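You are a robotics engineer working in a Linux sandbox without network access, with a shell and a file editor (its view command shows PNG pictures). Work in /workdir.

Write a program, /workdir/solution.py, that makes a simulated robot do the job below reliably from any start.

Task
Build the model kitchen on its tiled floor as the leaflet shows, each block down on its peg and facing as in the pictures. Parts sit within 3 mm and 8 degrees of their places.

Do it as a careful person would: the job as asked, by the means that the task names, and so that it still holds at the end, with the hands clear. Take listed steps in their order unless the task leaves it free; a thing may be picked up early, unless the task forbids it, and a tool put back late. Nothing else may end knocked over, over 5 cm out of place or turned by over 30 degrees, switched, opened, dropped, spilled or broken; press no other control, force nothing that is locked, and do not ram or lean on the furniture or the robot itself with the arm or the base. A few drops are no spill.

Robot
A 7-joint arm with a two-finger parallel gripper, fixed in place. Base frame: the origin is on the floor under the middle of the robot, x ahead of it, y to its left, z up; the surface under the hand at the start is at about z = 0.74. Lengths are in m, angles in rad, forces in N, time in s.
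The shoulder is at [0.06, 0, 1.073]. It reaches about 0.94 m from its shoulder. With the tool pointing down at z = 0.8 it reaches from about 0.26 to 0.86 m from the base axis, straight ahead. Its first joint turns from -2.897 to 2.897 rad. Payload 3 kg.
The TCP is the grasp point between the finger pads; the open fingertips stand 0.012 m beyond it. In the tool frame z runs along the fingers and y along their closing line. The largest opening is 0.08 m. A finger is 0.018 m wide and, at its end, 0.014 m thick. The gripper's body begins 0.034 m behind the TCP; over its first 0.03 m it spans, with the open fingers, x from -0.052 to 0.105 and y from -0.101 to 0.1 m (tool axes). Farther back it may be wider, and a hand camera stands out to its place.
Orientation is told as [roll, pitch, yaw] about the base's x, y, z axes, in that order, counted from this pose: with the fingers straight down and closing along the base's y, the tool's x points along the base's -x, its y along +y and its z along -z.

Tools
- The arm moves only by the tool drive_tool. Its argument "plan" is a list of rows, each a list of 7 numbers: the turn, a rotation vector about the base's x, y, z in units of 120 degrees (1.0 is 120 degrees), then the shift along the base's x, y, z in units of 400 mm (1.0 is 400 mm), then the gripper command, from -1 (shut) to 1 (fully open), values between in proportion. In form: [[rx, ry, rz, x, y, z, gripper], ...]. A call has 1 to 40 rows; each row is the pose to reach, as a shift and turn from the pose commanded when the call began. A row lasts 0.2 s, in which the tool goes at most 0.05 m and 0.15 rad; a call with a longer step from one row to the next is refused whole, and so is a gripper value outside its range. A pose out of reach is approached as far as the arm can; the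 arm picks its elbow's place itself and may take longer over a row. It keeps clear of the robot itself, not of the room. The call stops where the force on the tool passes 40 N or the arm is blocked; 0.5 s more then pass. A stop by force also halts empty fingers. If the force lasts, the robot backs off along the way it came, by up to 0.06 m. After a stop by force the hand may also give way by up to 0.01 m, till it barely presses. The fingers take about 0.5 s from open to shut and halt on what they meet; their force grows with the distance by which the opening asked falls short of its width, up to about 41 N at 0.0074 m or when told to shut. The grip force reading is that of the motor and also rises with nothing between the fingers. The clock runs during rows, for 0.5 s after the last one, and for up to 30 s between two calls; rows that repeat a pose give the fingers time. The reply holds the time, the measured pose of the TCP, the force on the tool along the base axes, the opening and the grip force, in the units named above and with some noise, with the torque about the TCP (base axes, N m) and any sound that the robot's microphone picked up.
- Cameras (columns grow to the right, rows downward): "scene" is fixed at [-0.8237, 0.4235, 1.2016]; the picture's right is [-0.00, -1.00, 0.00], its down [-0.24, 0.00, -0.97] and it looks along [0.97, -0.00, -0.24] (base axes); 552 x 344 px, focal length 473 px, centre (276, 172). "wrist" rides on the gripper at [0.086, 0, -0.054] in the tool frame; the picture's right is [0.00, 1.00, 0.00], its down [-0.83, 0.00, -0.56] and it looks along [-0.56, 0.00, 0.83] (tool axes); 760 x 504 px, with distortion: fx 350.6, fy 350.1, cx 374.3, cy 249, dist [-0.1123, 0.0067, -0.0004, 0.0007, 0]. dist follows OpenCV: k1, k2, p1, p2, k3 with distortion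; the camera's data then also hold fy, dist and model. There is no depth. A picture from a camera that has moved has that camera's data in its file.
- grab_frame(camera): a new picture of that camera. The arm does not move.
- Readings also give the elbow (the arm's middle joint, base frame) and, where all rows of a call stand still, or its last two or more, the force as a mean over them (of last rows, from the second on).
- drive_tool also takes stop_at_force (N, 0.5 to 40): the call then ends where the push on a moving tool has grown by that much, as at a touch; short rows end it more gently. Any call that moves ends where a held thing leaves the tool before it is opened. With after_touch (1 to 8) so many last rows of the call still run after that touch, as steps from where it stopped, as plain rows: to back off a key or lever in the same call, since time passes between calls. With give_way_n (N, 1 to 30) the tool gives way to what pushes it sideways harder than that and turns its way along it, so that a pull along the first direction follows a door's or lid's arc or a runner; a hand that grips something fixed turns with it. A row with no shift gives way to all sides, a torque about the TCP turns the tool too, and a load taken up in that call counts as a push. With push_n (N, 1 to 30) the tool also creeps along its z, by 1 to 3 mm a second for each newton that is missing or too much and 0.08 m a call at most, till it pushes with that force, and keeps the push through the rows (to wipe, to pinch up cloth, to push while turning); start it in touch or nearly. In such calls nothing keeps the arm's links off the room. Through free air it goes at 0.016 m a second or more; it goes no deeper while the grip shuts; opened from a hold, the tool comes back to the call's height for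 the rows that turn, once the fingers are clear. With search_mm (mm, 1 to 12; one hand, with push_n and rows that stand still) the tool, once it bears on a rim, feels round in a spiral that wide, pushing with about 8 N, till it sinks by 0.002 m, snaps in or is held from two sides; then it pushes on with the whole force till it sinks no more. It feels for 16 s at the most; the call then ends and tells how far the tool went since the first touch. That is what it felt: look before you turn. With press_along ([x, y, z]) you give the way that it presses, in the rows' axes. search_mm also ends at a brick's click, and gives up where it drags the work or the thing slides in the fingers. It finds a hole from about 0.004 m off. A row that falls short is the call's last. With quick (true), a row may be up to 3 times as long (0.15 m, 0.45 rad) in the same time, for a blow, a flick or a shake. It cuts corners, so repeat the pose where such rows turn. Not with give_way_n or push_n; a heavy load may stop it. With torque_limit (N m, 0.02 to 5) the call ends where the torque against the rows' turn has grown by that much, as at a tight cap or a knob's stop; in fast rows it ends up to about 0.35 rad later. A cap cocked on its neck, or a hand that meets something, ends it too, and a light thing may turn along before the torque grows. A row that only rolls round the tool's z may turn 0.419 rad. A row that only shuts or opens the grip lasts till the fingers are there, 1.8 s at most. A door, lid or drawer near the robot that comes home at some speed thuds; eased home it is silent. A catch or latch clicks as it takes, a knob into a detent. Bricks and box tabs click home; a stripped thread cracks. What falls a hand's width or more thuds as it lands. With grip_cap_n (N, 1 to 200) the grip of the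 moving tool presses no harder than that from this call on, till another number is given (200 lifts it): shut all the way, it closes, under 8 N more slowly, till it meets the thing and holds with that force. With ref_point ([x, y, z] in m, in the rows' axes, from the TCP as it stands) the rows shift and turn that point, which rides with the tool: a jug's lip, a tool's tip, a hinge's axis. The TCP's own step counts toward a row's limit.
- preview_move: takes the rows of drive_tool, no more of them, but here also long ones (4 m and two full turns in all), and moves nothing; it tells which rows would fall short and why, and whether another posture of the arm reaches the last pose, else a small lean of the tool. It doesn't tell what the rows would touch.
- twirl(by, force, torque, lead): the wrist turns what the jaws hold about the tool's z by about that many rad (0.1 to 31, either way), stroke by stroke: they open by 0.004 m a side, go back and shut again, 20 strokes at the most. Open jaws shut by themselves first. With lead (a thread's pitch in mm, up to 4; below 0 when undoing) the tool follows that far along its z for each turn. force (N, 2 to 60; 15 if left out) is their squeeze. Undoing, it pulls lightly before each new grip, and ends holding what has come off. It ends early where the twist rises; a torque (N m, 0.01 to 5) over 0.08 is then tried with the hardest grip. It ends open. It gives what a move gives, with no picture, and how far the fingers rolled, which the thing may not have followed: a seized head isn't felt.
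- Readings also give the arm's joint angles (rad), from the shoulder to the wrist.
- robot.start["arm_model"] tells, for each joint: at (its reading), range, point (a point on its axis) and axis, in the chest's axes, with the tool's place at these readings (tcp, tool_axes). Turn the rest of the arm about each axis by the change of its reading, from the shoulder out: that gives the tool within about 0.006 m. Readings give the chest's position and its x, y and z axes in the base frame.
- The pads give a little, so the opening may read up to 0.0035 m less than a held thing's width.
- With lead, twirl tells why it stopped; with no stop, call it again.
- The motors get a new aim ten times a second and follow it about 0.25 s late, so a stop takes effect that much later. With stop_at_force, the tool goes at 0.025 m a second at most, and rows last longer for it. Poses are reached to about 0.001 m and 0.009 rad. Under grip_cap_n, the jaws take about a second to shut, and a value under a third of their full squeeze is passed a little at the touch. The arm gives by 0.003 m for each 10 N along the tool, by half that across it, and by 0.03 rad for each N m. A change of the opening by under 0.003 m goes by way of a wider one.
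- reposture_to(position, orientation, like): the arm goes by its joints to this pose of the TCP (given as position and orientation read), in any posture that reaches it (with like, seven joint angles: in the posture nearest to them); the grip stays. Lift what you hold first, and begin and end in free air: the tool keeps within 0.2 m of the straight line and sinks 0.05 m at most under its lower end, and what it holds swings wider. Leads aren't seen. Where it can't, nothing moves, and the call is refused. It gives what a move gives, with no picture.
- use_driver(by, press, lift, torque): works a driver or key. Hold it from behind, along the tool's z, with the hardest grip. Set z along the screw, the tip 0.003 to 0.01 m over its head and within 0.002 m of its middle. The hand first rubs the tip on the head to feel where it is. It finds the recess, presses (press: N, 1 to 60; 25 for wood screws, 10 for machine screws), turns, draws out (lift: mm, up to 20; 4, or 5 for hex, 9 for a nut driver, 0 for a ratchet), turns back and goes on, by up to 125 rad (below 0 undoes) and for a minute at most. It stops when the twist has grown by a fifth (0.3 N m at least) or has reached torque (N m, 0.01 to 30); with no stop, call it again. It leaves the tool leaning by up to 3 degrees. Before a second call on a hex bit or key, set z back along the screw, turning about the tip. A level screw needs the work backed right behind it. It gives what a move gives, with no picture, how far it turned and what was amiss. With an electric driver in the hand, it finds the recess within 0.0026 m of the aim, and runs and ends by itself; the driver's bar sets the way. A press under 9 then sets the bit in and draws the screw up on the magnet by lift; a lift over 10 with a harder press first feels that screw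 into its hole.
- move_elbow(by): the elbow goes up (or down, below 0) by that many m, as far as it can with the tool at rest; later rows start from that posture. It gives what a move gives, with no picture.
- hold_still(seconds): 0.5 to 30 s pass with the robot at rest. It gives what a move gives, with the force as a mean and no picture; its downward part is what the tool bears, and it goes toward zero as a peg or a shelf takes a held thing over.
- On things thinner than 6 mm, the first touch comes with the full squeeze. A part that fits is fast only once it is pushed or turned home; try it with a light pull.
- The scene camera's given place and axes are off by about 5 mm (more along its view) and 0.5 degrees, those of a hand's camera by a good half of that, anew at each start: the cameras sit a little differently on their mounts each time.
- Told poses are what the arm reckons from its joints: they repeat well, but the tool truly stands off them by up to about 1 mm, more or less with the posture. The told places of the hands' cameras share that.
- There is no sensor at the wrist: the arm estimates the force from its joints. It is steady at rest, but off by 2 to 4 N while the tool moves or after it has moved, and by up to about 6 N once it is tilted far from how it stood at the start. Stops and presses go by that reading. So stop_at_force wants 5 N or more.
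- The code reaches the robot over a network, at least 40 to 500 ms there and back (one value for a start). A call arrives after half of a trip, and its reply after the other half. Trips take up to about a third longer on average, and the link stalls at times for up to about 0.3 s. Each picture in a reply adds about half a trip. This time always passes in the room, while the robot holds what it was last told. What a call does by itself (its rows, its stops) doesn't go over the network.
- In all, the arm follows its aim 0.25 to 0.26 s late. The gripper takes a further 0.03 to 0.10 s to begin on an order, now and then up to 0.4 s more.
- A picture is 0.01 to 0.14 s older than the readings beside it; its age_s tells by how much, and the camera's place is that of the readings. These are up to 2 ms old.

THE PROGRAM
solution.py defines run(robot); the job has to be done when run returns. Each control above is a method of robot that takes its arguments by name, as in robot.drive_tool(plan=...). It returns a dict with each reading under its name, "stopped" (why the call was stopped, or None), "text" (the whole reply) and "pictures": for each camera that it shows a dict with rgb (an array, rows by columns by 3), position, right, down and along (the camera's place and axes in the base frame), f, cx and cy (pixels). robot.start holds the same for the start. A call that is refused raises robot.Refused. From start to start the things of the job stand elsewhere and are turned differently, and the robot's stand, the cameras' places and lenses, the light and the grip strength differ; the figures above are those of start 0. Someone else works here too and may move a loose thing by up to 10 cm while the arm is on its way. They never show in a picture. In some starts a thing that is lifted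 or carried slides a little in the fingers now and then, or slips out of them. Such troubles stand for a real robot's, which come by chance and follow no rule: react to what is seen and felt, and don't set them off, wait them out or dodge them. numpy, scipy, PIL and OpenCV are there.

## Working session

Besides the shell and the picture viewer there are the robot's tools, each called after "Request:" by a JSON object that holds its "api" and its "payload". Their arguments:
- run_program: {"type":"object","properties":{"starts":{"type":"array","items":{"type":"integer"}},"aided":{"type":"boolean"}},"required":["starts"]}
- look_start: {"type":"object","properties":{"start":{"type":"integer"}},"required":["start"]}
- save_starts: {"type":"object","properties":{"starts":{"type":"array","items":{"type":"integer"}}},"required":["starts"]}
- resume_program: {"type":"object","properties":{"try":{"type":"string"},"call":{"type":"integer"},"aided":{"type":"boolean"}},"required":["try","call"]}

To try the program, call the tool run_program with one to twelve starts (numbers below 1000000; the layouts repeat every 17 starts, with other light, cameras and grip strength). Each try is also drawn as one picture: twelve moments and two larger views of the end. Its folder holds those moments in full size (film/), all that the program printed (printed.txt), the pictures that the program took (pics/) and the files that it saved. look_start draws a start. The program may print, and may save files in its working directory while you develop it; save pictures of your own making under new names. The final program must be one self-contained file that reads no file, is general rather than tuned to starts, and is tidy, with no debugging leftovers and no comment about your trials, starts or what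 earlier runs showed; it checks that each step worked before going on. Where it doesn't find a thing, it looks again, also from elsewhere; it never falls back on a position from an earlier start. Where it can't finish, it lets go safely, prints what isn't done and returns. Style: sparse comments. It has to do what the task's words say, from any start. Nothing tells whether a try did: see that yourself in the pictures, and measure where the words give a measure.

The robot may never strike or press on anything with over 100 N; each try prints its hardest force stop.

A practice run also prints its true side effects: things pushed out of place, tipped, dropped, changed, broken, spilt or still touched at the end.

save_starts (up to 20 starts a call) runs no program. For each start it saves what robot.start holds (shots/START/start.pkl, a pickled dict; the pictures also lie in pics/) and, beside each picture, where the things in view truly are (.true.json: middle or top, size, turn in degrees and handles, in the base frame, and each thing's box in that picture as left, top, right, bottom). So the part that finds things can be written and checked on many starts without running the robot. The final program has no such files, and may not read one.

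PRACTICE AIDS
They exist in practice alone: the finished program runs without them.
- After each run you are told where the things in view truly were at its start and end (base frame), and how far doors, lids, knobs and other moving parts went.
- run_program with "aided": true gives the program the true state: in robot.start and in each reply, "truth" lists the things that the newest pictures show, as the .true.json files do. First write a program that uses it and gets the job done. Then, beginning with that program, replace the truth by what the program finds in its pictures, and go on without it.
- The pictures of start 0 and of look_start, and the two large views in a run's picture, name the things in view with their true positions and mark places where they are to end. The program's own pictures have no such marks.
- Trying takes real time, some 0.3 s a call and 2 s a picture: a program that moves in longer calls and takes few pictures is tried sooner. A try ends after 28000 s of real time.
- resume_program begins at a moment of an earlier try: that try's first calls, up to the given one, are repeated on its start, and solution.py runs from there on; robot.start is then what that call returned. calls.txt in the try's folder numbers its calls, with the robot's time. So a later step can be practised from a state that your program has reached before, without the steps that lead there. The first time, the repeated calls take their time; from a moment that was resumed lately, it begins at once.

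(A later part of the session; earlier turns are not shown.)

```bash
cd /workdir; python3 -c "
import cv2, numpy as np
ims=[cv2.imread(f'shots/{i}/pics/000_scene.png') for i in range(17)]
print([im.shape for im in ims])
ims=[cv2.resize(im,(552,344)) for im in ims]+[np.zeros((344,552,3),np.uint8)]
for k in range(2):
    cv2.imwrite(f'pics/scenes{k}.png',np.vstack([np.hstack(ims[k*9+r*3:k*9+r*3+3]) for r in range(3)]))
ims=[cv2.imread(f'shots/{i}/pics/000_wrist.png') for i in range(17)]
print([im.shape for im in ims])
ims=[cv2.resize(im,(608,403)) for im in ims]+[np.zeros((403,608,3),np.uint8)]
for k in range(2):
    cv2.imwrite(f'pics/wrists{k}.png',np.vstack([np.hstack(ims[k*9+r*3:k*9+r*3+3]) for r in range(3)]))
"
python3 -c "
import json
for i in range(17):
    print('start',i)
    for t in json.load(open(f'shots/{i}/pics/000_scene.true.json'))['things']:
        print('  ',t['name'].ljust(24),t['centre'],t['size'],t['yaw'],t['tilt'],t['foot_top_z'], {k:v for k,v in t.items() if k not in('name','centre','size','yaw','tilt','foot_top_z','box')} or '')
"
```

```text
[(344, 552, 3), (344, 552, 3), (344, 552, 3), (344, 552, 3), (344, 552, 3), (344, 552, 3), (344, 552, 3), (344, 552, 3), (344, 552, 3), (344, 552, 3), (344, 552, 3), (344, 552, 3), (344, 552, 3), (344, 552, 3), (344, 552, 3), (344, 552, 3), (344, 552, 3)]
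[(504, 760, 3), (504, 760, 3), (504, 760, 3), (504, 760, 3), (504, 760, 3), (504, 760, 3), (504, 760, 3), (504, 760, 3), (504, 760, 3), (504, 760, 3), (504, 760, 3), (504, 760, 3), (504, 760, 3), (504, 760, 3), (504, 760, 3), (504, 760, 3), (504, 760, 3)]
start 0
   model floor              [0.437, 0.338, 0.76] [0.29, 0.19, 0.021] -45.0 0 [0.75, 0.771] 
   wide drawer block        [0.128, 0.647, 0.779] [0.072, 0.04, 0.058] 165.0 0 [0.75, 0.808] 
   hob worktop block        [0.169, 0.429, 0.757] [0.072, 0.04, 0.016] -75.0 15 [0.74, 0.774] 
   splashback block         [0.413, 0.72, 0.76] [0.072, 0.014, 0.04] -111.0 0 [0.74, 0.78] 
   cooker hood block        [0.257, 0.742, 0.775] [0.058, 0.022, 0.05] -52.0 0 [0.75, 0.8] 
   low drawer block         [0.346, 0.228, 0.765] [0.04, 0.04, 0.039] -149.0 18 [0.74, 0.789] 
   double oven block        [0.334, 0.784, 0.778] [0.04, 0.04, 0.076] 89.0 0 [0.74, 0.816] 
   top cupboard block       [0.194, 0.725, 0.772] [0.04, 0.04, 0.044] -27.0 0 [0.75, 0.794] 
   tall larder block        [0.639, 0.094, 0.823] [0.04, 0.04, 0.147] -76.0 0 [0.75, 0.897] 
   low drawer block         [0.24, 0.489, 0.769] [0.04, 0.04, 0.039] -178.0 0 [0.75, 0.789] 
   coffee machine block     [0.319, 0.506, 0.788] [0.04, 0.04, 0.076] 33.0 0 [0.75, 0.826] 
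   top cupboard block       [0.442, 0.561, 0.772] [0.04, 0.04, 0.044] -171.0 0 [0.75, 0.794] 
   tall larder block        [0.713, 0.059, 0.823] [0.04, 0.04, 0.147] 73.0 0 [0.75, 0.897] 
   tall fridge block        [0.626, -0.019, 0.823] [0.04, 0.04, 0.147] -149.0 0 [0.75, 0.897] 
   island unit block        [0.762, -0.005, 0.774] [0.05, 0.046, 0.057] -45.0 14 [0.74, 0.807] 
   island unit block        [0.866, 0.232, 0.773] [0.05, 0.046, 0.057] 122.0 15 [0.74, 0.807] 
start 1
   model floor              [0.505, 0.333, 0.76] [0.29, 0.19, 0.021] -46.0 0 [0.75, 0.771] 
   wide drawer block        [0.307, 0.477, 0.779] [0.072, 0.04, 0.058] 6.0 0 [0.75, 0.808] 
   hob worktop block        [0.181, 0.635, 0.758] [0.072, 0.04, 0.016] 47.0 0 [0.75, 0.766] 
   splashback block         [0.551, 0.537, 0.77] [0.072, 0.014, 0.04] -64.0 0 [0.75, 0.79] 
   cooker hood block        [0.227, 0.424, 0.772] [0.058, 0.022, 0.05] -112.0 14 [0.74, 0.804] 
   low drawer block         [0.49, 0.671, 0.764] [0.04, 0.04, 0.039] 26.0 16 [0.74, 0.789] 
   double oven block        [0.131, 0.572, 0.788] [0.04, 0.04, 0.076] 96.0 0 [0.75, 0.826] 
   top cupboard block       [0.234, 0.604, 0.772] [0.04, 0.04, 0.044] -152.0 0 [0.75, 0.794] 
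   tall larder block        [0.861, 0.336, 0.813] [0.04, 0.04, 0.147] -83.0 0 [0.74, 0.887] 
   low drawer block         [0.236, 0.73, 0.765] [0.04, 0.04, 0.039] 12.0 13 [0.74, 0.79] 
   coffee machine block     [0.325, 0.769, 0.788] [0.04, 0.04, 0.076] -151.0 0 [0.75, 0.826] 
   top cupboard block       [0.413, 0.579, 0.772] [0.04, 0.04, 0.044] -144.0 0 [0.75, 0.794] 
   tall larder block        [0.708, 0.123, 0.823] [0.04, 0.04, 0.147] 148.0 0 [0.75, 0.897] 
   tall fridge block        [0.652, 0.176, 0.823] [0.04, 0.04, 0.147] 140.0 0 [0.75, 0.897] 
   island unit block        [0.749, 0.039, 0.778] [0.05, 0.046, 0.057] -53.0 0 [0.75, 0.807] 
   island unit block        [0.686, -0.008, 0.778] [0.05, 0.046, 0.057] 85.0 0 [0.75, 0.807] 
start 2
   model floor              [0.556, -0.066, 0.76] [0.29, 0.19, 0.021] -91.0 0 [0.75, 0.771] 
   wide drawer block        [0.626, 0.426, 0.76] [0.072, 0.04, 0.058] -169.0 90 [0.74, 0.78] 
   hob worktop block        [0.46, 0.275, 0.758] [0.072, 0.04, 0.016] -146.0 0 [0.75, 0.766] 
   splashback block         [0.61, 0.161, 0.77] [0.072, 0.014, 0.04] 160.0 0 [0.75, 0.79] 
   cooker hood block        [0.482, 0.364, 0.775] [0.058, 0.022, 0.05] 24.0 0 [0.75, 0.8] 
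   low drawer block         [0.431, 0.179, 0.767] [0.04, 0.04, 0.039] 46.0 17 [0.74, 0.794] 
   double oven block        [0.797, 0.325, 0.782] [0.04, 0.04, 0.076] 23.0 17 [0.74, 0.824] 
   top cupboard block       [0.631, 0.261, 0.772] [0.04, 0.04, 0.044] 46.0 0 [0.75, 0.794] 
   tall larder block        [0.487, -0.305, 0.823] [0.04, 0.04, 0.147] -71.0 0 [0.75, 0.897] 
   low drawer block         [0.419, 0.022, 0.765] [0.04, 0.04, 0.039] 84.0 18 [0.74, 0.79] 
   coffee machine block     [0.722, 0.338, 0.788] [0.04, 0.04, 0.076] 30.0 0 [0.75, 0.826] 
   top cupboard block       [0.75, 0.219, 0.772] [0.04, 0.04, 0.044] -65.0 0 [0.75, 0.794] 
   tall larder block        [0.672, -0.34, 0.823] [0.04, 0.04, 0.147] -147.0 0 [0.75, 0.897] 
   tall fridge block        [0.546, -0.623, 0.76] [0.04, 0.04, 0.147] 90.0 90 [0.74, 0.78] 
   island unit block        [0.741, -0.258, 0.778] [0.05, 0.046, 0.057] -82.0 0 [0.75, 0.807] 
   island unit block        [0.561, -0.336, 0.778] [0.05, 0.046, 0.057] -77.0 0 [0.75, 0.807] 
start 3
   model floor              [0.402, 0.232, 0.76] [0.29, 0.19, 0.021] -45.0 0 [0.75, 0.771] 
   wide drawer block        [0.12, 0.311, 0.773] [0.072, 0.04, 0.058] -45.0 16 [0.74, 0.807] 
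   hob worktop block        [0.086, 0.458, 0.758] [0.072, 0.04, 0.016] -170.0 0 [0.75, 0.766] 
   splashback block         [0.163, 0.438, 0.77] [0.072, 0.014, 0.04] 42.0 0 [0.75, 0.79] 
   cooker hood block        [0.173, 0.693, 0.751] [0.058, 0.022, 0.05] 64.0 90 [0.74, 0.762] 
   low drawer block         [0.324, 0.641, 0.759] [0.04, 0.04, 0.039] 155.0 0 [0.74, 0.779] 
   double oven block        [0.385, 0.584, 0.778] [0.04, 0.04, 0.076] -180.0 0 [0.74, 0.816] 
   top cupboard block       [0.157, 0.503, 0.772] [0.04, 0.04, 0.044] 104.0 0 [0.75, 0.794] 
   tall larder block        [0.711, 0.237, 0.813] [0.04, 0.04, 0.147] -133.0 0 [0.74, 0.887] 
   low drawer block         [0.221, 0.357, 0.769] [0.04, 0.04, 0.039] 67.0 0 [0.75, 0.789] 
   coffee machine block     [0.105, 0.646, 0.76] [0.04, 0.04, 0.076] -27.0 90 [0.74, 0.78] 
   top cupboard block       [0.319, 0.448, 0.772] [0.04, 0.04, 0.044] 137.0 0 [0.75, 0.794] 
   tall larder block        [0.84, 0.122, 0.813] [0.04, 0.04, 0.147] 0.0 0 [0.74, 0.887] 
   tall fridge block        [0.73, 0.04, 0.823] [0.04, 0.04, 0.147] -59.0 0 [0.75, 0.897] 
   island unit block        [0.629, -0.096, 0.778] [0.05, 0.046, 0.057] 31.0 0 [0.75, 0.807] 
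   island unit block        [0.627, 0.248, 0.778] [0.05, 0.046, 0.057] -65.0 0 [0.75, 0.807] 
start 4
   model floor              [0.402, 0.373, 0.76] [0.29, 0.19, 0.021] -45.0 0 [0.75, 0.771] 
   wide drawer block        [0.223, 0.663, 0.779] [0.072, 0.04, 0.058] -67.0 0 [0.75, 0.808] 
   hob worktop block        [0.436, 0.612, 0.758] [0.072, 0.04, 0.016] -27.0 0 [0.75, 0.766] 
   splashback block         [0.146, 0.792, 0.747] [0.072, 0.014, 0.04] 52.0 90 [0.74, 0.754] 
   cooker hood block        [0.209, 0.488, 0.775] [0.058, 0.022, 0.05] -35.0 0 [0.75, 0.8] 
   low drawer block         [0.219, 0.556, 0.769] [0.04, 0.04, 0.039] 22.0 0 [0.75, 0.789] 
   double oven block        [0.245, 0.844, 0.783] [0.04, 0.04, 0.076] -44.0 20 [0.74, 0.825] 
   top cupboard block       [0.342, 0.677, 0.772] [0.04, 0.04, 0.044] -106.0 0 [0.75, 0.794] 
   tall larder block        [0.852, 0.329, 0.76] [0.04, 0.04, 0.147] 57.0 90 [0.74, 0.78] 
   low drawer block         [0.11, 0.704, 0.769] [0.04, 0.04, 0.039] 115.0 0 [0.75, 0.789] 
   coffee machine block     [0.094, 0.616, 0.788] [0.04, 0.04, 0.076] 116.0 0 [0.75, 0.826] 
   top cupboard block       [0.319, 0.79, 0.762] [0.04, 0.04, 0.044] -140.0 0 [0.74, 0.784] 
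   tall larder block        [0.734, 0.411, 0.81] [0.04, 0.04, 0.147] -145.0 38 [0.74, 0.88] 
   tall fridge block        [0.806, -0.003, 0.76] [0.04, 0.04, 0.147] 140.0 90 [0.74, 0.78] 
   island unit block        [0.788, 0.313, 0.768] [0.05, 0.046, 0.057] -122.0 0 [0.74, 0.797] 
   island unit block        [0.624, 0.049, 0.778] [0.05, 0.046, 0.057] 172.0 0 [0.75, 0.807] 
start 5
   model floor              [0.402, 0.373, 0.76] [0.29, 0.19, 0.021] -45.0 0 [0.75, 0.771] 
   wide drawer block        [0.186, 0.663, 0.779] [0.072, 0.04, 0.058] 134.0 0 [0.75, 0.808] 
   hob worktop block        [0.088, 0.641, 0.758] [0.072, 0.04, 0.016] -148.0 0 [0.75, 0.766] 
   splashback block         [0.349, 0.74, 0.76] [0.072, 0.014, 0.04] -32.0 0 [0.74, 0.78] 
   cooker hood block        [0.317, 0.554, 0.775] [0.058, 0.022, 0.05] -10.0 0 [0.75, 0.8] 
   low drawer block         [0.084, 0.548, 0.769] [0.04, 0.04, 0.039] 43.0 0 [0.75, 0.789] 
   double oven block        [0.168, 0.523, 0.788] [0.04, 0.04, 0.076] -32.0 0 [0.75, 0.826] 
   top cupboard block       [0.028, 0.59, 0.772] [0.04, 0.04, 0.044] 146.0 0 [0.75, 0.794] 
   tall larder block        [0.788, 0.315, 0.813] [0.04, 0.04, 0.147] -29.0 0 [0.74, 0.887] 
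   low drawer block         [0.114, 0.758, 0.765] [0.04, 0.04, 0.039] 69.0 17 [0.74, 0.789] 
   coffee machine block     [0.222, 0.806, 0.788] [0.04, 0.04, 0.076] 79.0 0 [0.75, 0.826] 
   top cupboard block       [0.415, 0.686, 0.768] [0.04, 0.04, 0.044] -143.0 60 [0.74, 0.797] 
   tall larder block        [0.763, 0.19, 0.823] [0.04, 0.04, 0.147] -22.0 0 [0.75, 0.897] 
   tall fridge block        [0.612, 0.027, 0.823] [0.04, 0.04, 0.147] 87.0 0 [0.75, 0.897] 
   island unit block        [0.597, 0.204, 0.778] [0.05, 0.046, 0.057] 120.0 0 [0.75, 0.807] 
   island unit block        [0.755, 0.373, 0.768] [0.05, 0.046, 0.057] -142.0 0 [0.74, 0.797] 
start 6
   model floor              [0.42, 0.324, 0.76] [0.29, 0.19, 0.021] 135.0 0 [0.75, 0.771] 
   wide drawer block        [0.131, 0.655, 0.779] [0.072, 0.04, 0.058] -32.0 0 [0.75, 0.808] 
   hob worktop block        [0.088, 0.513, 0.758] [0.072, 0.04, 0.016] -104.0 14 [0.74, 0.775] 
   splashback block         [0.448, 0.54, 0.77] [0.072, 0.014, 0.04] -29.0 0 [0.75, 0.79] 
   cooker hood block        [0.265, 0.53, 0.775] [0.058, 0.022, 0.05] 38.0 0 [0.75, 0.8] 
   low drawer block         [0.384, 0.59, 0.769] [0.04, 0.04, 0.039] -80.0 0 [0.75, 0.789] 
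   double oven block        [0.238, 0.446, 0.788] [0.04, 0.04, 0.076] 177.0 0 [0.75, 0.826] 
   top cupboard block       [0.177, 0.485, 0.772] [0.04, 0.04, 0.044] -96.0 0 [0.75, 0.794] 
   tall larder block        [0.637, 0.346, 0.823] [0.04, 0.04, 0.147] 93.0 0 [0.75, 0.897] 
   low drawer block         [0.262, 0.779, 0.769] [0.04, 0.04, 0.039] 160.0 0 [0.75, 0.789] 
   coffee machine block     [0.318, 0.735, 0.788] [0.04, 0.04, 0.076] -44.0 0 [0.75, 0.826] 
   top cupboard block       [0.424, 0.659, 0.768] [0.04, 0.04, 0.044] 51.0 21 [0.74, 0.795] 
   tall larder block        [0.618, 0.199, 0.823] [0.04, 0.04, 0.147] 177.0 0 [0.75, 0.897] 
   tall fridge block        [0.797, 0.317, 0.813] [0.04, 0.04, 0.147] -88.0 0 [0.74, 0.887] 
   island unit block        [0.65, 0.029, 0.778] [0.05, 0.046, 0.057] -87.0 0 [0.75, 0.807] 
   island unit block        [0.843, 0.211, 0.778] [0.05, 0.046, 0.057] -63.0 0 [0.75, 0.807] 
start 7
   model floor              [0.472, 0.303, 0.76] [0.29, 0.19, 0.021] -45.0 0 [0.75, 0.771] 
   wide drawer block        [0.298, 0.415, 0.779] [0.072, 0.04, 0.058] -145.0 0 [0.75, 0.808] 
   hob worktop block        [0.115, 0.511, 0.758] [0.072, 0.04, 0.016] -174.0 0 [0.75, 0.766] 
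   splashback block         [0.215, 0.696, 0.768] [0.072, 0.014, 0.04] -77.0 14 [0.74, 0.796] 
   cooker hood block        [0.295, 0.531, 0.775] [0.058, 0.022, 0.05] 170.0 0 [0.75, 0.8] 
   low drawer block         [0.491, 0.526, 0.769] [0.04, 0.04, 0.039] 122.0 0 [0.75, 0.789] 
   double oven block        [0.441, 0.703, 0.76] [0.04, 0.04, 0.076] 165.0 90 [0.74, 0.78] 
   top cupboard block       [0.315, 0.728, 0.772] [0.04, 0.04, 0.044] -96.0 0 [0.75, 0.794] 
   tall larder block        [0.668, 0.011, 0.823] [0.04, 0.04, 0.147] 75.0 0 [0.75, 0.897] 
   low drawer block         [0.272, 0.777, 0.759] [0.04, 0.04, 0.039] -144.0 0 [0.74, 0.779] 
   coffee machine block     [0.378, 0.513, 0.788] [0.04, 0.04, 0.076] -45.0 0 [0.75, 0.826] 
   top cupboard block       [0.194, 0.45, 0.772] [0.04, 0.04, 0.044] -116.0 0 [0.75, 0.794] 
   tall larder block        [0.824, 0.04, 0.823] [0.04, 0.04, 0.147] 158.0 0 [0.75, 0.897] 
   tall fridge block        [0.808, 0.129, 0.823] [0.04, 0.04, 0.147] 141.0 0 [0.75, 0.897] 
   island unit block        [0.732, -0.05, 0.778] [0.05, 0.046, 0.057] -60.0 0 [0.75, 0.807] 
   island unit block        [0.841, 0.281, 0.768] [0.05, 0.046, 0.057] -100.0 0 [0.74, 0.797] 
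start 8
   model floor              [0.402, 0.303, 0.76] [0.29, 0.19, 0.021] -45.0 0 [0.75, 0.771] 
   wide drawer block        [0.088, 0.549, 0.779] [0.072, 0.04, 0.058] 120.0 0 [0.75, 0.808] 
   hob worktop block        [0.223, 0.474, 0.758] [0.072, 0.04, 0.016] -59.0 0 [0.75, 0.766] 
   splashback block         [0.07, 0.408, 0.747] [0.072, 0.014, 0.04] 154.0 90 [0.74, 0.754] 
   cooker hood block        [0.101, 0.671, 0.771] [0.058, 0.022, 0.05] 147.0 12 [0.74, 0.801] 
   low drawer block         [0.202, 0.297, 0.759] [0.04, 0.04, 0.039] 45.0 0 [0.74, 0.779] 
   double oven block        [0.114, 0.744, 0.76] [0.04, 0.04, 0.076] -25.0 90 [0.74, 0.78] 
   top cupboard block       [0.304, 0.755, 0.762] [0.04, 0.04, 0.044] -73.0 0 [0.74, 0.784] 
   tall larder block        [0.583, 0.08, 0.823] [0.04, 0.04, 0.147] -155.0 0 [0.75, 0.897] 
   low drawer block         [0.343, 0.545, 0.769] [0.04, 0.04, 0.039] -106.0 0 [0.75, 0.789] 
   coffee machine block     [0.198, 0.775, 0.778] [0.04, 0.04, 0.076] -108.0 0 [0.74, 0.816] 
   top cupboard block       [0.197, 0.388, 0.772] [0.04, 0.04, 0.044] 144.0 0 [0.75, 0.794] 
   tall larder block        [0.675, 0.163, 0.823] [0.04, 0.04, 0.147] -52.0 0 [0.75, 0.897] 
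   tall fridge block        [0.663, -0.033, 0.823] [0.04, 0.04, 0.147] 9.0 0 [0.75, 0.897] 
   island unit block        [0.775, 0.129, 0.778] [0.05, 0.046, 0.057] -70.0 0 [0.75, 0.807] 
   island unit block        [0.697, 0.06, 0.778] [0.05, 0.046, 0.057] 89.0 0 [0.75, 0.807] 
start 9
   model floor              [0.472, 0.232, 0.76] [0.29, 0.19, 0.021] -45.0 0 [0.75, 0.771] 
   wide drawer block        [0.346, 0.503, 0.779] [0.072, 0.04, 0.058] -50.0 0 [0.75, 0.808] 
   hob worktop block        [0.265, 0.443, 0.758] [0.072, 0.04, 0.016] 137.0 0 [0.75, 0.766] 
   splashback block         [0.264, 0.22, 0.747] [0.072, 0.014, 0.04] 164.0 90 [0.74, 0.754] 
   cooker hood block        [0.39, 0.674, 0.765] [0.058, 0.022, 0.05] 135.0 0 [0.74, 0.79] 
   low drawer block         [0.445, 0.619, 0.759] [0.04, 0.04, 0.039] 75.0 0 [0.74, 0.779] 
   double oven block        [0.417, 0.549, 0.788] [0.04, 0.04, 0.076] -153.0 0 [0.75, 0.826] 
   top cupboard block       [0.233, 0.58, 0.772] [0.04, 0.04, 0.044] -58.0 0 [0.75, 0.794] 
   tall larder block        [0.878, 0.273, 0.76] [0.04, 0.04, 0.147] 142.0 90 [0.74, 0.78] 
   low drawer block         [0.149, 0.405, 0.769] [0.04, 0.04, 0.039] 4.0 0 [0.75, 0.789] 
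   coffee machine block     [0.173, 0.518, 0.788] [0.04, 0.04, 0.076] 144.0 0 [0.75, 0.826] 
   top cupboard block       [0.461, 0.436, 0.772] [0.04, 0.04, 0.044] 55.0 0 [0.75, 0.794] 
   tall larder block        [0.537, 0.016, 0.823] [0.04, 0.04, 0.147] -45.0 0 [0.75, 0.897] 
   tall fridge block        [0.822, -0.002, 0.823] [0.04, 0.04, 0.147] 74.0 0 [0.75, 0.897] 
   island unit block        [0.654, -0.086, 0.778] [0.05, 0.046, 0.057] 130.0 0 [0.75, 0.807] 
   island unit block        [0.637, 0.006, 0.778] [0.05, 0.046, 0.057] -44.0 0 [0.75, 0.807] 
start 10
   model floor              [0.472, 0.303, 0.76] [0.29, 0.19, 0.021] -45.0 0 [0.75, 0.771] 
   wide drawer block        [0.245, 0.366, 0.779] [0.072, 0.04, 0.058] -11.0 0 [0.75, 0.808] 
   hob worktop block        [0.289, 0.572, 0.758] [0.072, 0.04, 0.016] 169.0 0 [0.75, 0.766] 
   splashback block         [0.108, 0.559, 0.77] [0.072, 0.014, 0.04] 103.0 0 [0.75, 0.79] 
   cooker hood block        [0.271, 0.754, 0.773] [0.058, 0.022, 0.05] -1.0 18 [0.74, 0.805] 
   low drawer block         [0.437, 0.535, 0.769] [0.04, 0.04, 0.039] -139.0 0 [0.75, 0.789] 
   double oven block        [0.445, 0.645, 0.778] [0.04, 0.04, 0.076] -127.0 0 [0.74, 0.816] 
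   top cupboard block       [0.513, 0.564, 0.769] [0.04, 0.04, 0.044] 147.0 19 [0.74, 0.797] 
   tall larder block        [0.78, 0.38, 0.813] [0.04, 0.04, 0.147] -42.0 32 [0.74, 0.886] 
   low drawer block         [0.197, 0.639, 0.769] [0.04, 0.04, 0.039] 165.0 0 [0.75, 0.789] 
   coffee machine block     [0.378, 0.75, 0.778] [0.04, 0.04, 0.076] 173.0 0 [0.74, 0.816] 
   top cupboard block       [0.325, 0.443, 0.772] [0.04, 0.04, 0.044] -163.0 0 [0.75, 0.794] 
   tall larder block        [0.751, 0.191, 0.823] [0.04, 0.04, 0.147] 45.0 0 [0.75, 0.897] 
   tall fridge block        [0.835, 0.221, 0.823] [0.04, 0.04, 0.147] -154.0 0 [0.75, 0.897] 
   island unit block        [0.875, 0.044, 0.774] [0.05, 0.046, 0.057] -133.0 19 [0.74, 0.809] 
   island unit block        [0.644, 0.173, 0.778] [0.05, 0.046, 0.057] -1.0 0 [0.75, 0.807] 
start 11
   model floor              [0.402, 0.444, 0.76] [0.29, 0.19, 0.021] -45.0 0 [0.75, 0.771] 
   wide drawer block        [0.218, 0.54, 0.779] [0.072, 0.04, 0.058] 59.0 0 [0.75, 0.808] 
   hob worktop block        [0.151, 0.683, 0.758] [0.072, 0.04, 0.016] -151.0 0 [0.75, 0.766] 
   splashback block         [0.29, 0.352, 0.76] [0.072, 0.014, 0.04] -46.0 0 [0.74, 0.78] 
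   cooker hood block        [0.024, 0.605, 0.765] [0.058, 0.022, 0.05] 134.0 0 [0.74, 0.79] 
   low drawer block         [0.247, 0.638, 0.769] [0.04, 0.04, 0.039] -20.0 0 [0.75, 0.789] 
   double oven block        [0.496, 0.589, 0.788] [0.04, 0.04, 0.076] 177.0 0 [0.75, 0.826] 
   top cupboard block       [0.115, 0.762, 0.772] [0.04, 0.04, 0.044] -119.0 0 [0.75, 0.794] 
   tall larder block        [0.741, 0.478, 0.81] [0.04, 0.04, 0.147] -41.0 39 [0.74, 0.88] 
   low drawer block         [0.187, 0.788, 0.769] [0.04, 0.04, 0.039] -23.0 0 [0.75, 0.789] 
   coffee machine block     [0.06, 0.716, 0.788] [0.04, 0.04, 0.076] -163.0 0 [0.75, 0.826] 
   top cupboard block       [0.469, 0.694, 0.767] [0.04, 0.04, 0.044] -72.0 19 [0.74, 0.795] 
   tall larder block        [0.574, 0.516, 0.823] [0.04, 0.04, 0.147] 43.0 0 [0.75, 0.897] 
   tall fridge block        [0.885, 0.146, 0.76] [0.04, 0.04, 0.147] -131.0 90 [0.74, 0.78] 
   island unit block        [0.652, 0.266, 0.778] [0.05, 0.046, 0.057] -149.0 0 [0.75, 0.807] 
   island unit block        [0.802, 0.325, 0.778] [0.05, 0.046, 0.057] -162.0 0 [0.75, 0.807] 
start 12
   model floor              [0.366, 0.338, 0.76] [0.29, 0.19, 0.021] -45.0 0 [0.75, 0.771] 
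   wide drawer block        [0.158, 0.448, 0.779] [0.072, 0.04, 0.058] -50.0 0 [0.75, 0.808] 
   hob worktop block        [0.006, 0.567, 0.758] [0.072, 0.04, 0.016] -30.0 0 [0.75, 0.766] 
   splashback block         [0.148, 0.638, 0.77] [0.072, 0.014, 0.04] -101.0 0 [0.75, 0.79] 
   cooker hood block        [0.366, 0.549, 0.775] [0.058, 0.022, 0.05] 24.0 0 [0.75, 0.8] 
   low drawer block         [0.132, 0.73, 0.769] [0.04, 0.04, 0.039] 97.0 0 [0.75, 0.789] 
   double oven block        [0.243, 0.638, 0.788] [0.04, 0.04, 0.076] -161.0 0 [0.75, 0.826] 
   top cupboard block       [0.354, 0.709, 0.762] [0.04, 0.04, 0.044] -178.0 0 [0.74, 0.784] 
   tall larder block        [0.619, 0.355, 0.823] [0.04, 0.04, 0.147] 87.0 0 [0.75, 0.897] 
   low drawer block         [0.075, 0.475, 0.769] [0.04, 0.04, 0.039] -56.0 0 [0.75, 0.789] 
   coffee machine block     [0.174, 0.526, 0.788] [0.04, 0.04, 0.076] 5.0 0 [0.75, 0.826] 
   top cupboard block       [0.247, 0.78, 0.762] [0.04, 0.04, 0.044] 41.0 0 [0.74, 0.784] 
   tall larder block        [0.659, 0.195, 0.823] [0.04, 0.04, 0.147] 39.0 0 [0.75, 0.897] 
   tall fridge block        [0.646, 0.275, 0.823] [0.04, 0.04, 0.147] 65.0 0 [0.75, 0.897] 
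   island unit block        [0.745, 0.296, 0.768] [0.05, 0.046, 0.057] 21.0 0 [0.74, 0.797] 
   island unit block        [0.53, 0.209, 0.778] [0.05, 0.046, 0.057] 122.0 0 [0.75, 0.807] 
start 13
   model floor              [0.435, 0.264, 0.76] [0.29, 0.19, 0.021] -45.0 0 [0.75, 0.771] 
   wide drawer block        [0.248, 0.397, 0.779] [0.072, 0.04, 0.058] -59.0 0 [0.75, 0.808] 
   hob worktop block        [0.211, 0.583, 0.758] [0.072, 0.04, 0.016] 29.0 0 [0.75, 0.766] 
   splashback block         [0.294, 0.627, 0.77] [0.072, 0.014, 0.04] 23.0 0 [0.75, 0.79] 
   cooker hood block        [0.347, 0.695, 0.765] [0.058, 0.022, 0.05] -8.0 0 [0.74, 0.79] 
   low drawer block         [0.39, 0.497, 0.769] [0.04, 0.04, 0.039] -34.0 0 [0.75, 0.789] 
   double oven block        [0.108, 0.657, 0.76] [0.04, 0.04, 0.076] 53.0 90 [0.74, 0.78] 
   top cupboard block       [0.23, 0.729, 0.762] [0.04, 0.04, 0.044] -128.0 0 [0.74, 0.784] 
   tall larder block        [0.681, 0.266, 0.823] [0.04, 0.04, 0.147] 14.0 0 [0.75, 0.897] 
   low drawer block         [0.254, 0.492, 0.769] [0.04, 0.04, 0.039] -133.0 0 [0.75, 0.789] 
   coffee machine block     [0.41, 0.641, 0.778] [0.04, 0.04, 0.076] 10.0 0 [0.74, 0.816] 
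   top cupboard block       [0.448, 0.467, 0.772] [0.04, 0.04, 0.044] 19.0 0 [0.75, 0.794] 
   tall larder block        [0.528, 0.005, 0.823] [0.04, 0.04, 0.147] -171.0 0 [0.75, 0.897] 
   tall fridge block        [0.758, 0.151, 0.823] [0.04, 0.04, 0.147] 50.0 0 [0.75, 0.897] 
   island unit block        [0.719, 0.032, 0.778] [0.05, 0.046, 0.057] 147.0 0 [0.75, 0.807] 
   island unit block        [0.866, 0.19, 0.768] [0.05, 0.046, 0.057] -112.0 0 [0.74, 0.797] 
start 14
   model floor              [0.455, 0.37, 0.76] [0.29, 0.19, 0.021] -44.0 0 [0.75, 0.771] 
   wide drawer block        [0.255, 0.448, 0.779] [0.072, 0.04, 0.058] -158.0 0 [0.75, 0.808] 
   hob worktop block        [0.144, 0.667, 0.758] [0.072, 0.04, 0.016] -139.0 0 [0.75, 0.766] 
   splashback block         [0.192, 0.595, 0.77] [0.072, 0.014, 0.04] -99.0 0 [0.75, 0.79] 
   cooker hood block        [0.341, 0.712, 0.775] [0.058, 0.022, 0.05] -5.0 0 [0.75, 0.8] 
   low drawer block         [0.46, 0.715, 0.759] [0.04, 0.04, 0.039] 124.0 0 [0.74, 0.779] 
   double oven block        [0.176, 0.496, 0.788] [0.04, 0.04, 0.076] 140.0 0 [0.75, 0.826] 
   top cupboard block       [0.255, 0.645, 0.772] [0.04, 0.04, 0.044] -109.0 0 [0.75, 0.794] 
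   tall larder block        [0.759, 0.056, 0.823] [0.04, 0.04, 0.147] 55.0 0 [0.75, 0.897] 
   low drawer block         [0.195, 0.781, 0.764] [0.04, 0.04, 0.039] -131.0 16 [0.74, 0.788] 
   coffee machine block     [0.265, 0.749, 0.788] [0.04, 0.04, 0.076] 72.0 0 [0.75, 0.826] 
   top cupboard block       [0.412, 0.796, 0.762] [0.04, 0.04, 0.044] 36.0 0 [0.74, 0.784] 
   tall larder block        [0.662, 0.39, 0.823] [0.04, 0.04, 0.147] 178.0 0 [0.75, 0.897] 
   tall fridge block        [0.932, 0.08, 0.76] [0.04, 0.04, 0.147] -73.0 90 [0.74, 0.78] 
   island unit block        [0.606, 0.185, 0.778] [0.05, 0.046, 0.057] 54.0 0 [0.75, 0.807] 
   island unit block        [0.794, 0.141, 0.778] [0.05, 0.046, 0.057] 29.0 0 [0.75, 0.807] 
start 15
   model floor              [0.366, 0.409, 0.76] [0.29, 0.19, 0.021] -45.0 0 [0.75, 0.771] 
   wide drawer block        [0.323, 0.771, 0.769] [0.072, 0.04, 0.058] -38.0 0 [0.74, 0.798] 
   hob worktop block        [0.081, 0.567, 0.758] [0.072, 0.04, 0.016] 54.0 0 [0.75, 0.766] 
   splashback block         [0.402, 0.675, 0.76] [0.072, 0.014, 0.04] 136.0 0 [0.74, 0.78] 
   cooker hood block        [0.064, 0.669, 0.775] [0.058, 0.022, 0.05] -61.0 0 [0.75, 0.8] 
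   low drawer block         [0.112, 0.467, 0.766] [0.04, 0.04, 0.039] -9.0 14 [0.74, 0.791] 
   double oven block        [0.183, 0.834, 0.788] [0.04, 0.04, 0.076] -16.0 0 [0.75, 0.826] 
   top cupboard block       [0.092, 0.806, 0.762] [0.04, 0.04, 0.044] -52.0 0 [0.74, 0.784] 
   tall larder block        [0.75, 0.117, 0.813] [0.04, 0.04, 0.147] 121.0 0 [0.74, 0.887] 
   low drawer block         [0.367, 0.622, 0.769] [0.04, 0.04, 0.039] 72.0 0 [0.75, 0.789] 
   coffee machine block     [0.313, 0.665, 0.788] [0.04, 0.04, 0.076] 19.0 0 [0.75, 0.826] 
   top cupboard block       [0.228, 0.658, 0.772] [0.04, 0.04, 0.044] 71.0 0 [0.75, 0.794] 
   tall larder block        [0.806, 0.405, 0.76] [0.04, 0.04, 0.147] -128.0 90 [0.74, 0.78] 
   tall fridge block        [0.516, 0.136, 0.823] [0.04, 0.04, 0.147] 19.0 0 [0.75, 0.897] 
   island unit block        [0.662, 0.418, 0.775] [0.05, 0.046, 0.057] 103.0 14 [0.74, 0.811] 
   island unit block        [0.463, 0.183, 0.778] [0.05, 0.046, 0.057] 21.0 0 [0.75, 0.807] 
start 16
   model floor              [0.472, 0.303, 0.76] [0.29, 0.19, 0.021] -45.0 0 [0.75, 0.771] 
   wide drawer block        [0.246, 0.375, 0.779] [0.072, 0.04, 0.058] 37.0 0 [0.75, 0.808] 
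   hob worktop block        [0.12, 0.503, 0.758] [0.072, 0.04, 0.016] 157.0 0 [0.75, 0.766] 
   splashback block         [0.182, 0.459, 0.77] [0.072, 0.014, 0.04] 72.0 0 [0.75, 0.79] 
   cooker hood block        [0.469, 0.638, 0.751] [0.058, 0.022, 0.05] 128.0 90 [0.74, 0.762] 
   low drawer block         [0.385, 0.719, 0.759] [0.04, 0.04, 0.039] 90.0 0 [0.74, 0.779] 
   double oven block        [0.316, 0.548, 0.788] [0.04, 0.04, 0.076] -117.0 0 [0.75, 0.826] 
   top cupboard block       [0.162, 0.648, 0.769] [0.04, 0.04, 0.044] 89.0 16 [0.74, 0.798] 
   tall larder block        [0.588, 0.087, 0.823] [0.04, 0.04, 0.147] -47.0 0 [0.75, 0.897] 
   low drawer block         [0.405, 0.507, 0.769] [0.04, 0.04, 0.039] -90.0 0 [0.75, 0.789] 
   coffee machine block     [0.316, 0.661, 0.788] [0.04, 0.04, 0.076] 128.0 0 [0.75, 0.826] 
   top cupboard block       [0.225, 0.725, 0.767] [0.04, 0.04, 0.044] -84.0 12 [0.74, 0.795] 
   tall larder block        [0.815, 0.012, 0.823] [0.04, 0.04, 0.147] -101.0 0 [0.75, 0.897] 
   tall fridge block        [0.877, 0.238, 0.813] [0.04, 0.04, 0.147] 2.0 0 [0.74, 0.887] 
   island unit block        [0.668, 0.322, 0.778] [0.05, 0.046, 0.057] -93.0 0 [0.75, 0.807] 
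   island unit block        [0.673, -0.03, 0.778] [0.05, 0.046, 0.057] -109.0 0 [0.75, 0.807] 
```

View /workdir/pics/scenes0.png

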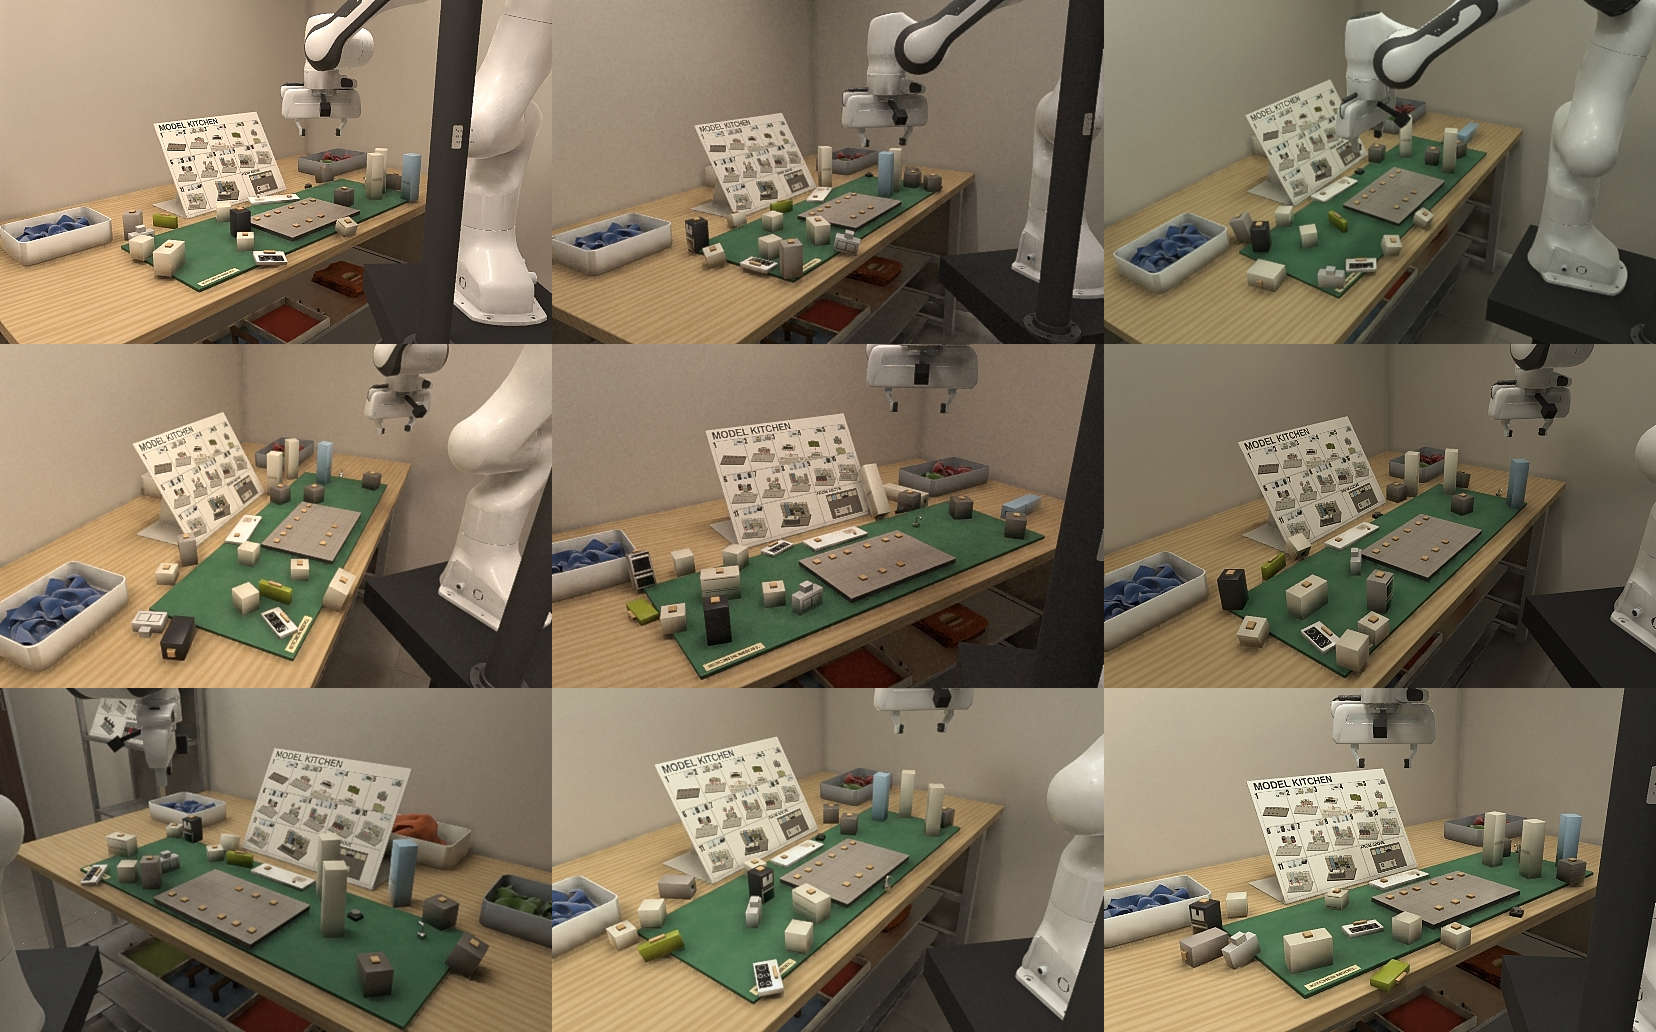

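View /workdir/pics/wrists0.png

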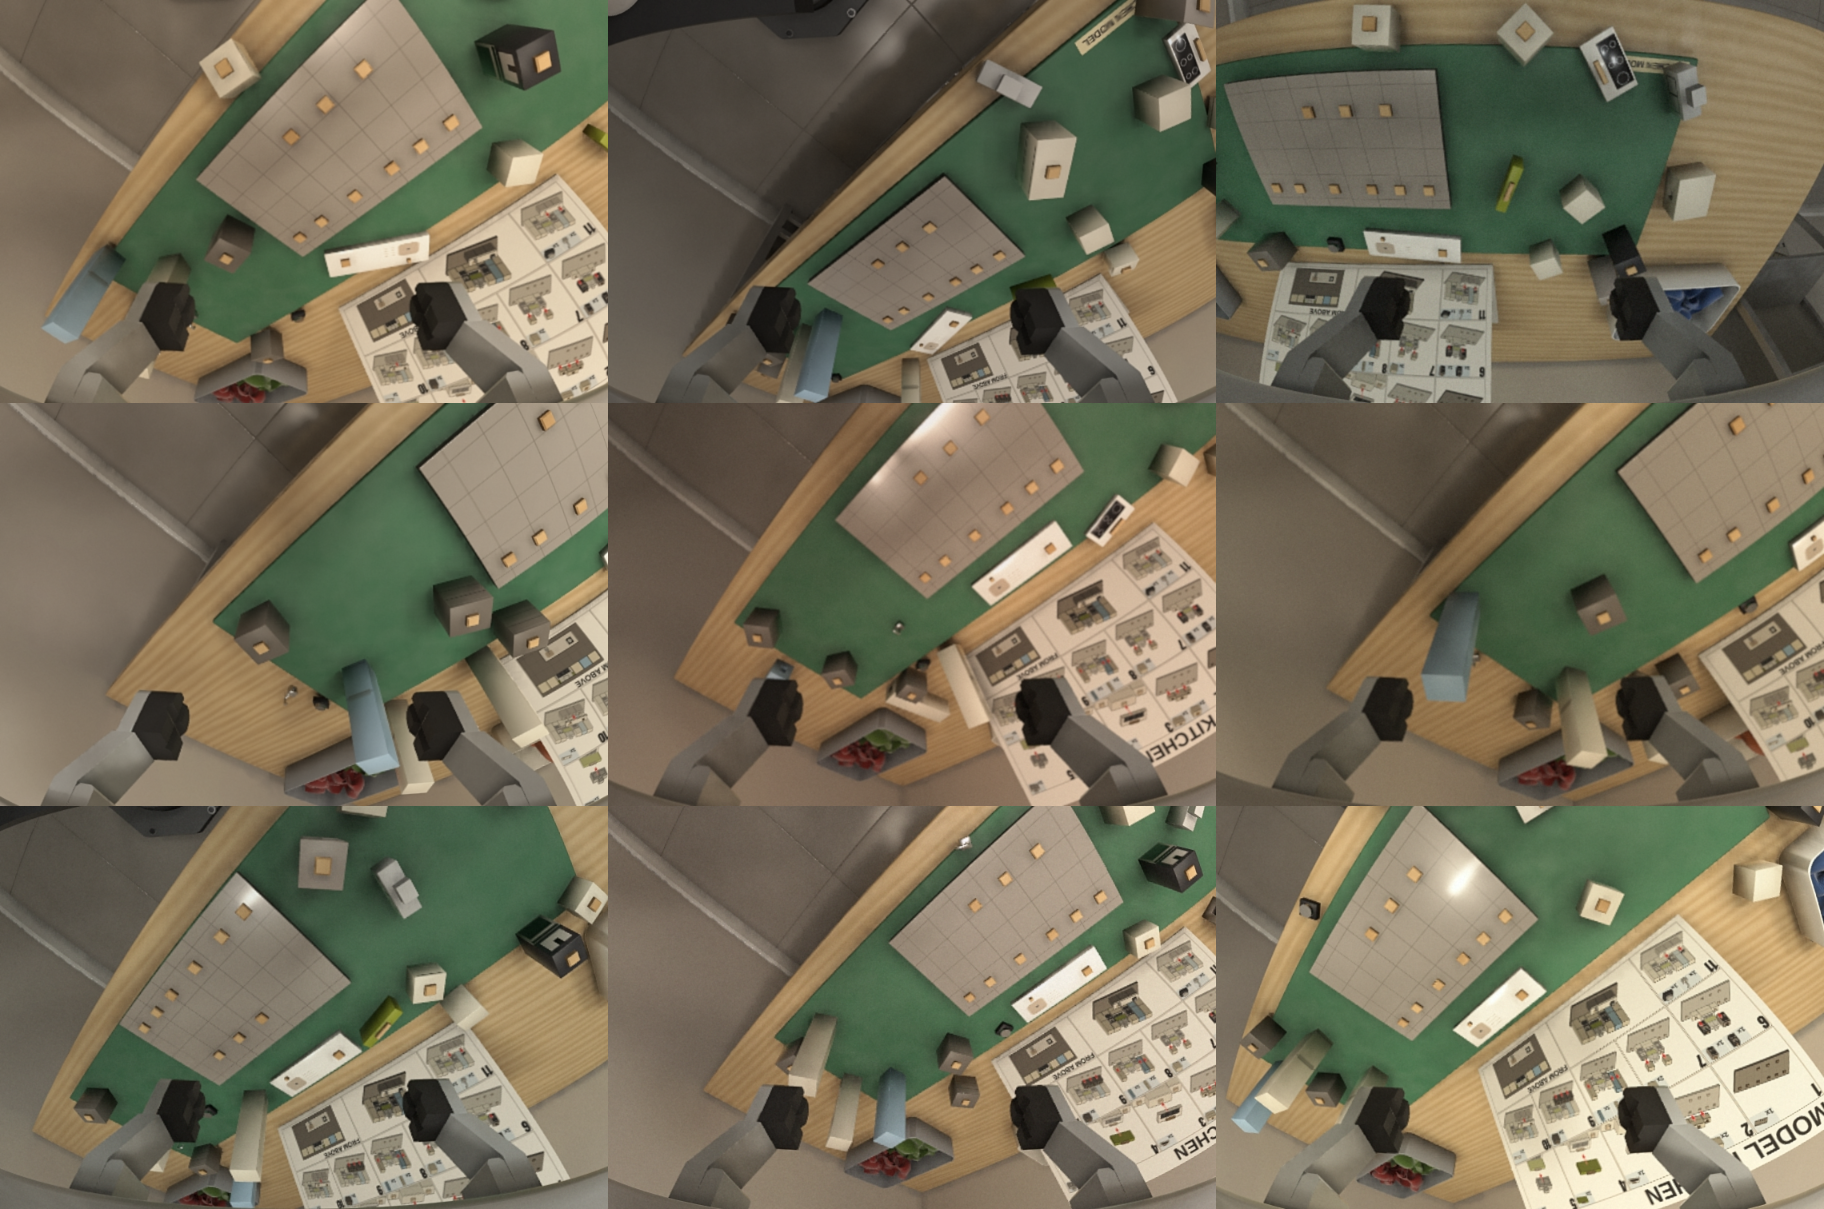

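```bash
mkdir -p /workdir/dev && cd /workdir && cat > dev/basic.py <<'EOF'
import numpy as np, cv2, pickle, math
from scipy.spatial.transform import Rotation as Rot
R0 = np.diag([-1.0, 1.0, -1.0])
CAM_P = np.array([0.086, 0, -0.054])
CAM_R = np.array([[0, 1, 0], [-0.826, 0, -0.5637], [-0.5637, 0, 0.826]]).T
def rz(a): return Rot.from_rotvec([0, 0, a]).as_matrix()
def rx(a): return Rot.from_rotvec([a, 0, 0]).as_matrix()
def ry(a): return Rot.from_rotvec([0, a, 0]).as_matrix()
def tool_R(o): return Rot.from_euler('xyz', o).as_matrix() @ R0
class Arm:
    def __init__(s, robot):
        s.r = robot; s.last = robot.start
        s.p = np.array(robot.start['position'], float); s.R = tool_R(robot.start['orientation']); s.g = 1.0
    def move(s, p, R=None, g=None, step=0.045, astep=0.14, **kw):
        R = s.R if R is None else R
        g = s.g if g is None else g
        p = np.array(p, float)
        while True:
            d = p - s.p; w = Rot.from_matrix(R @ s.R.T).as_rotvec()
            n = max(1, int(math.ceil(max(np.linalg.norm(d) / step, np.linalg.norm(w) / astep))))
            m = min(n, 40)
            rows = [list(w * k / n / math.radians(120)) + list(d * k / n / 0.4) + [g] for k in range(1, m + 1)]
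            s.last = s.r.drive_tool(plan=rows, **kw)
            s.p = s.p + d * m / n; s.R = Rot.from_rotvec(w * m / n).as_matrix() @ s.R; s.g = g
            if m == n or s.last['stopped']: break
        return s.last
    def cam_pose(s, eye, target, yaw):
        a = np.array(target) - np.array(eye); a /= np.linalg.norm(a)
        r = np.array([-math.sin(yaw), math.cos(yaw), 0]); r -= a * (a @ r); r /= np.linalg.norm(r)
        C = np.array([r, np.cross(a, r), a]).T
        R = C @ CAM_R.T
        return np.array(eye) - R @ CAM_P, R
EOF
cat > dev/e1.py <<'EOF'
def run(robot):
    A = Arm(robot)
    print(robot.start.keys())
    f = [t for t in robot.start['truth'] if t['name'] == 'model floor'][0]
    c = np.array(f['centre']); c[2] = 0
    yaw = math.radians(f['yaw'])
    if f['yaw'] > 90: yaw -= math.pi
    F = rz(yaw)
    out = []
    def look(e, t):
        p, R = A.cam_pose(c + F @ np.array(e), c + F @ np.array(t), yaw + math.pi / 2)
        r = A.move(p, R)
        print(r['text']); print(r.keys(), list(r['pictures'].keys()))
        q = robot.grab_frame(camera='wrist')
        print(q['text']); print(q.keys())
        out.append(q)
    look([0, 0.0, 1.12], [0, 0.30, 0.88])
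    look([0, 0.10, 1.08], [0, 0.32, 0.90])
    look([-0.1, 0.12, 1.03], [-0.1, 0.30, 0.88])
    pickle.dump(out, open('out.pkl', 'wb'))
EOF
cat dev/basic.py dev/e1.py > solution.py
```

```text
(no output)
```

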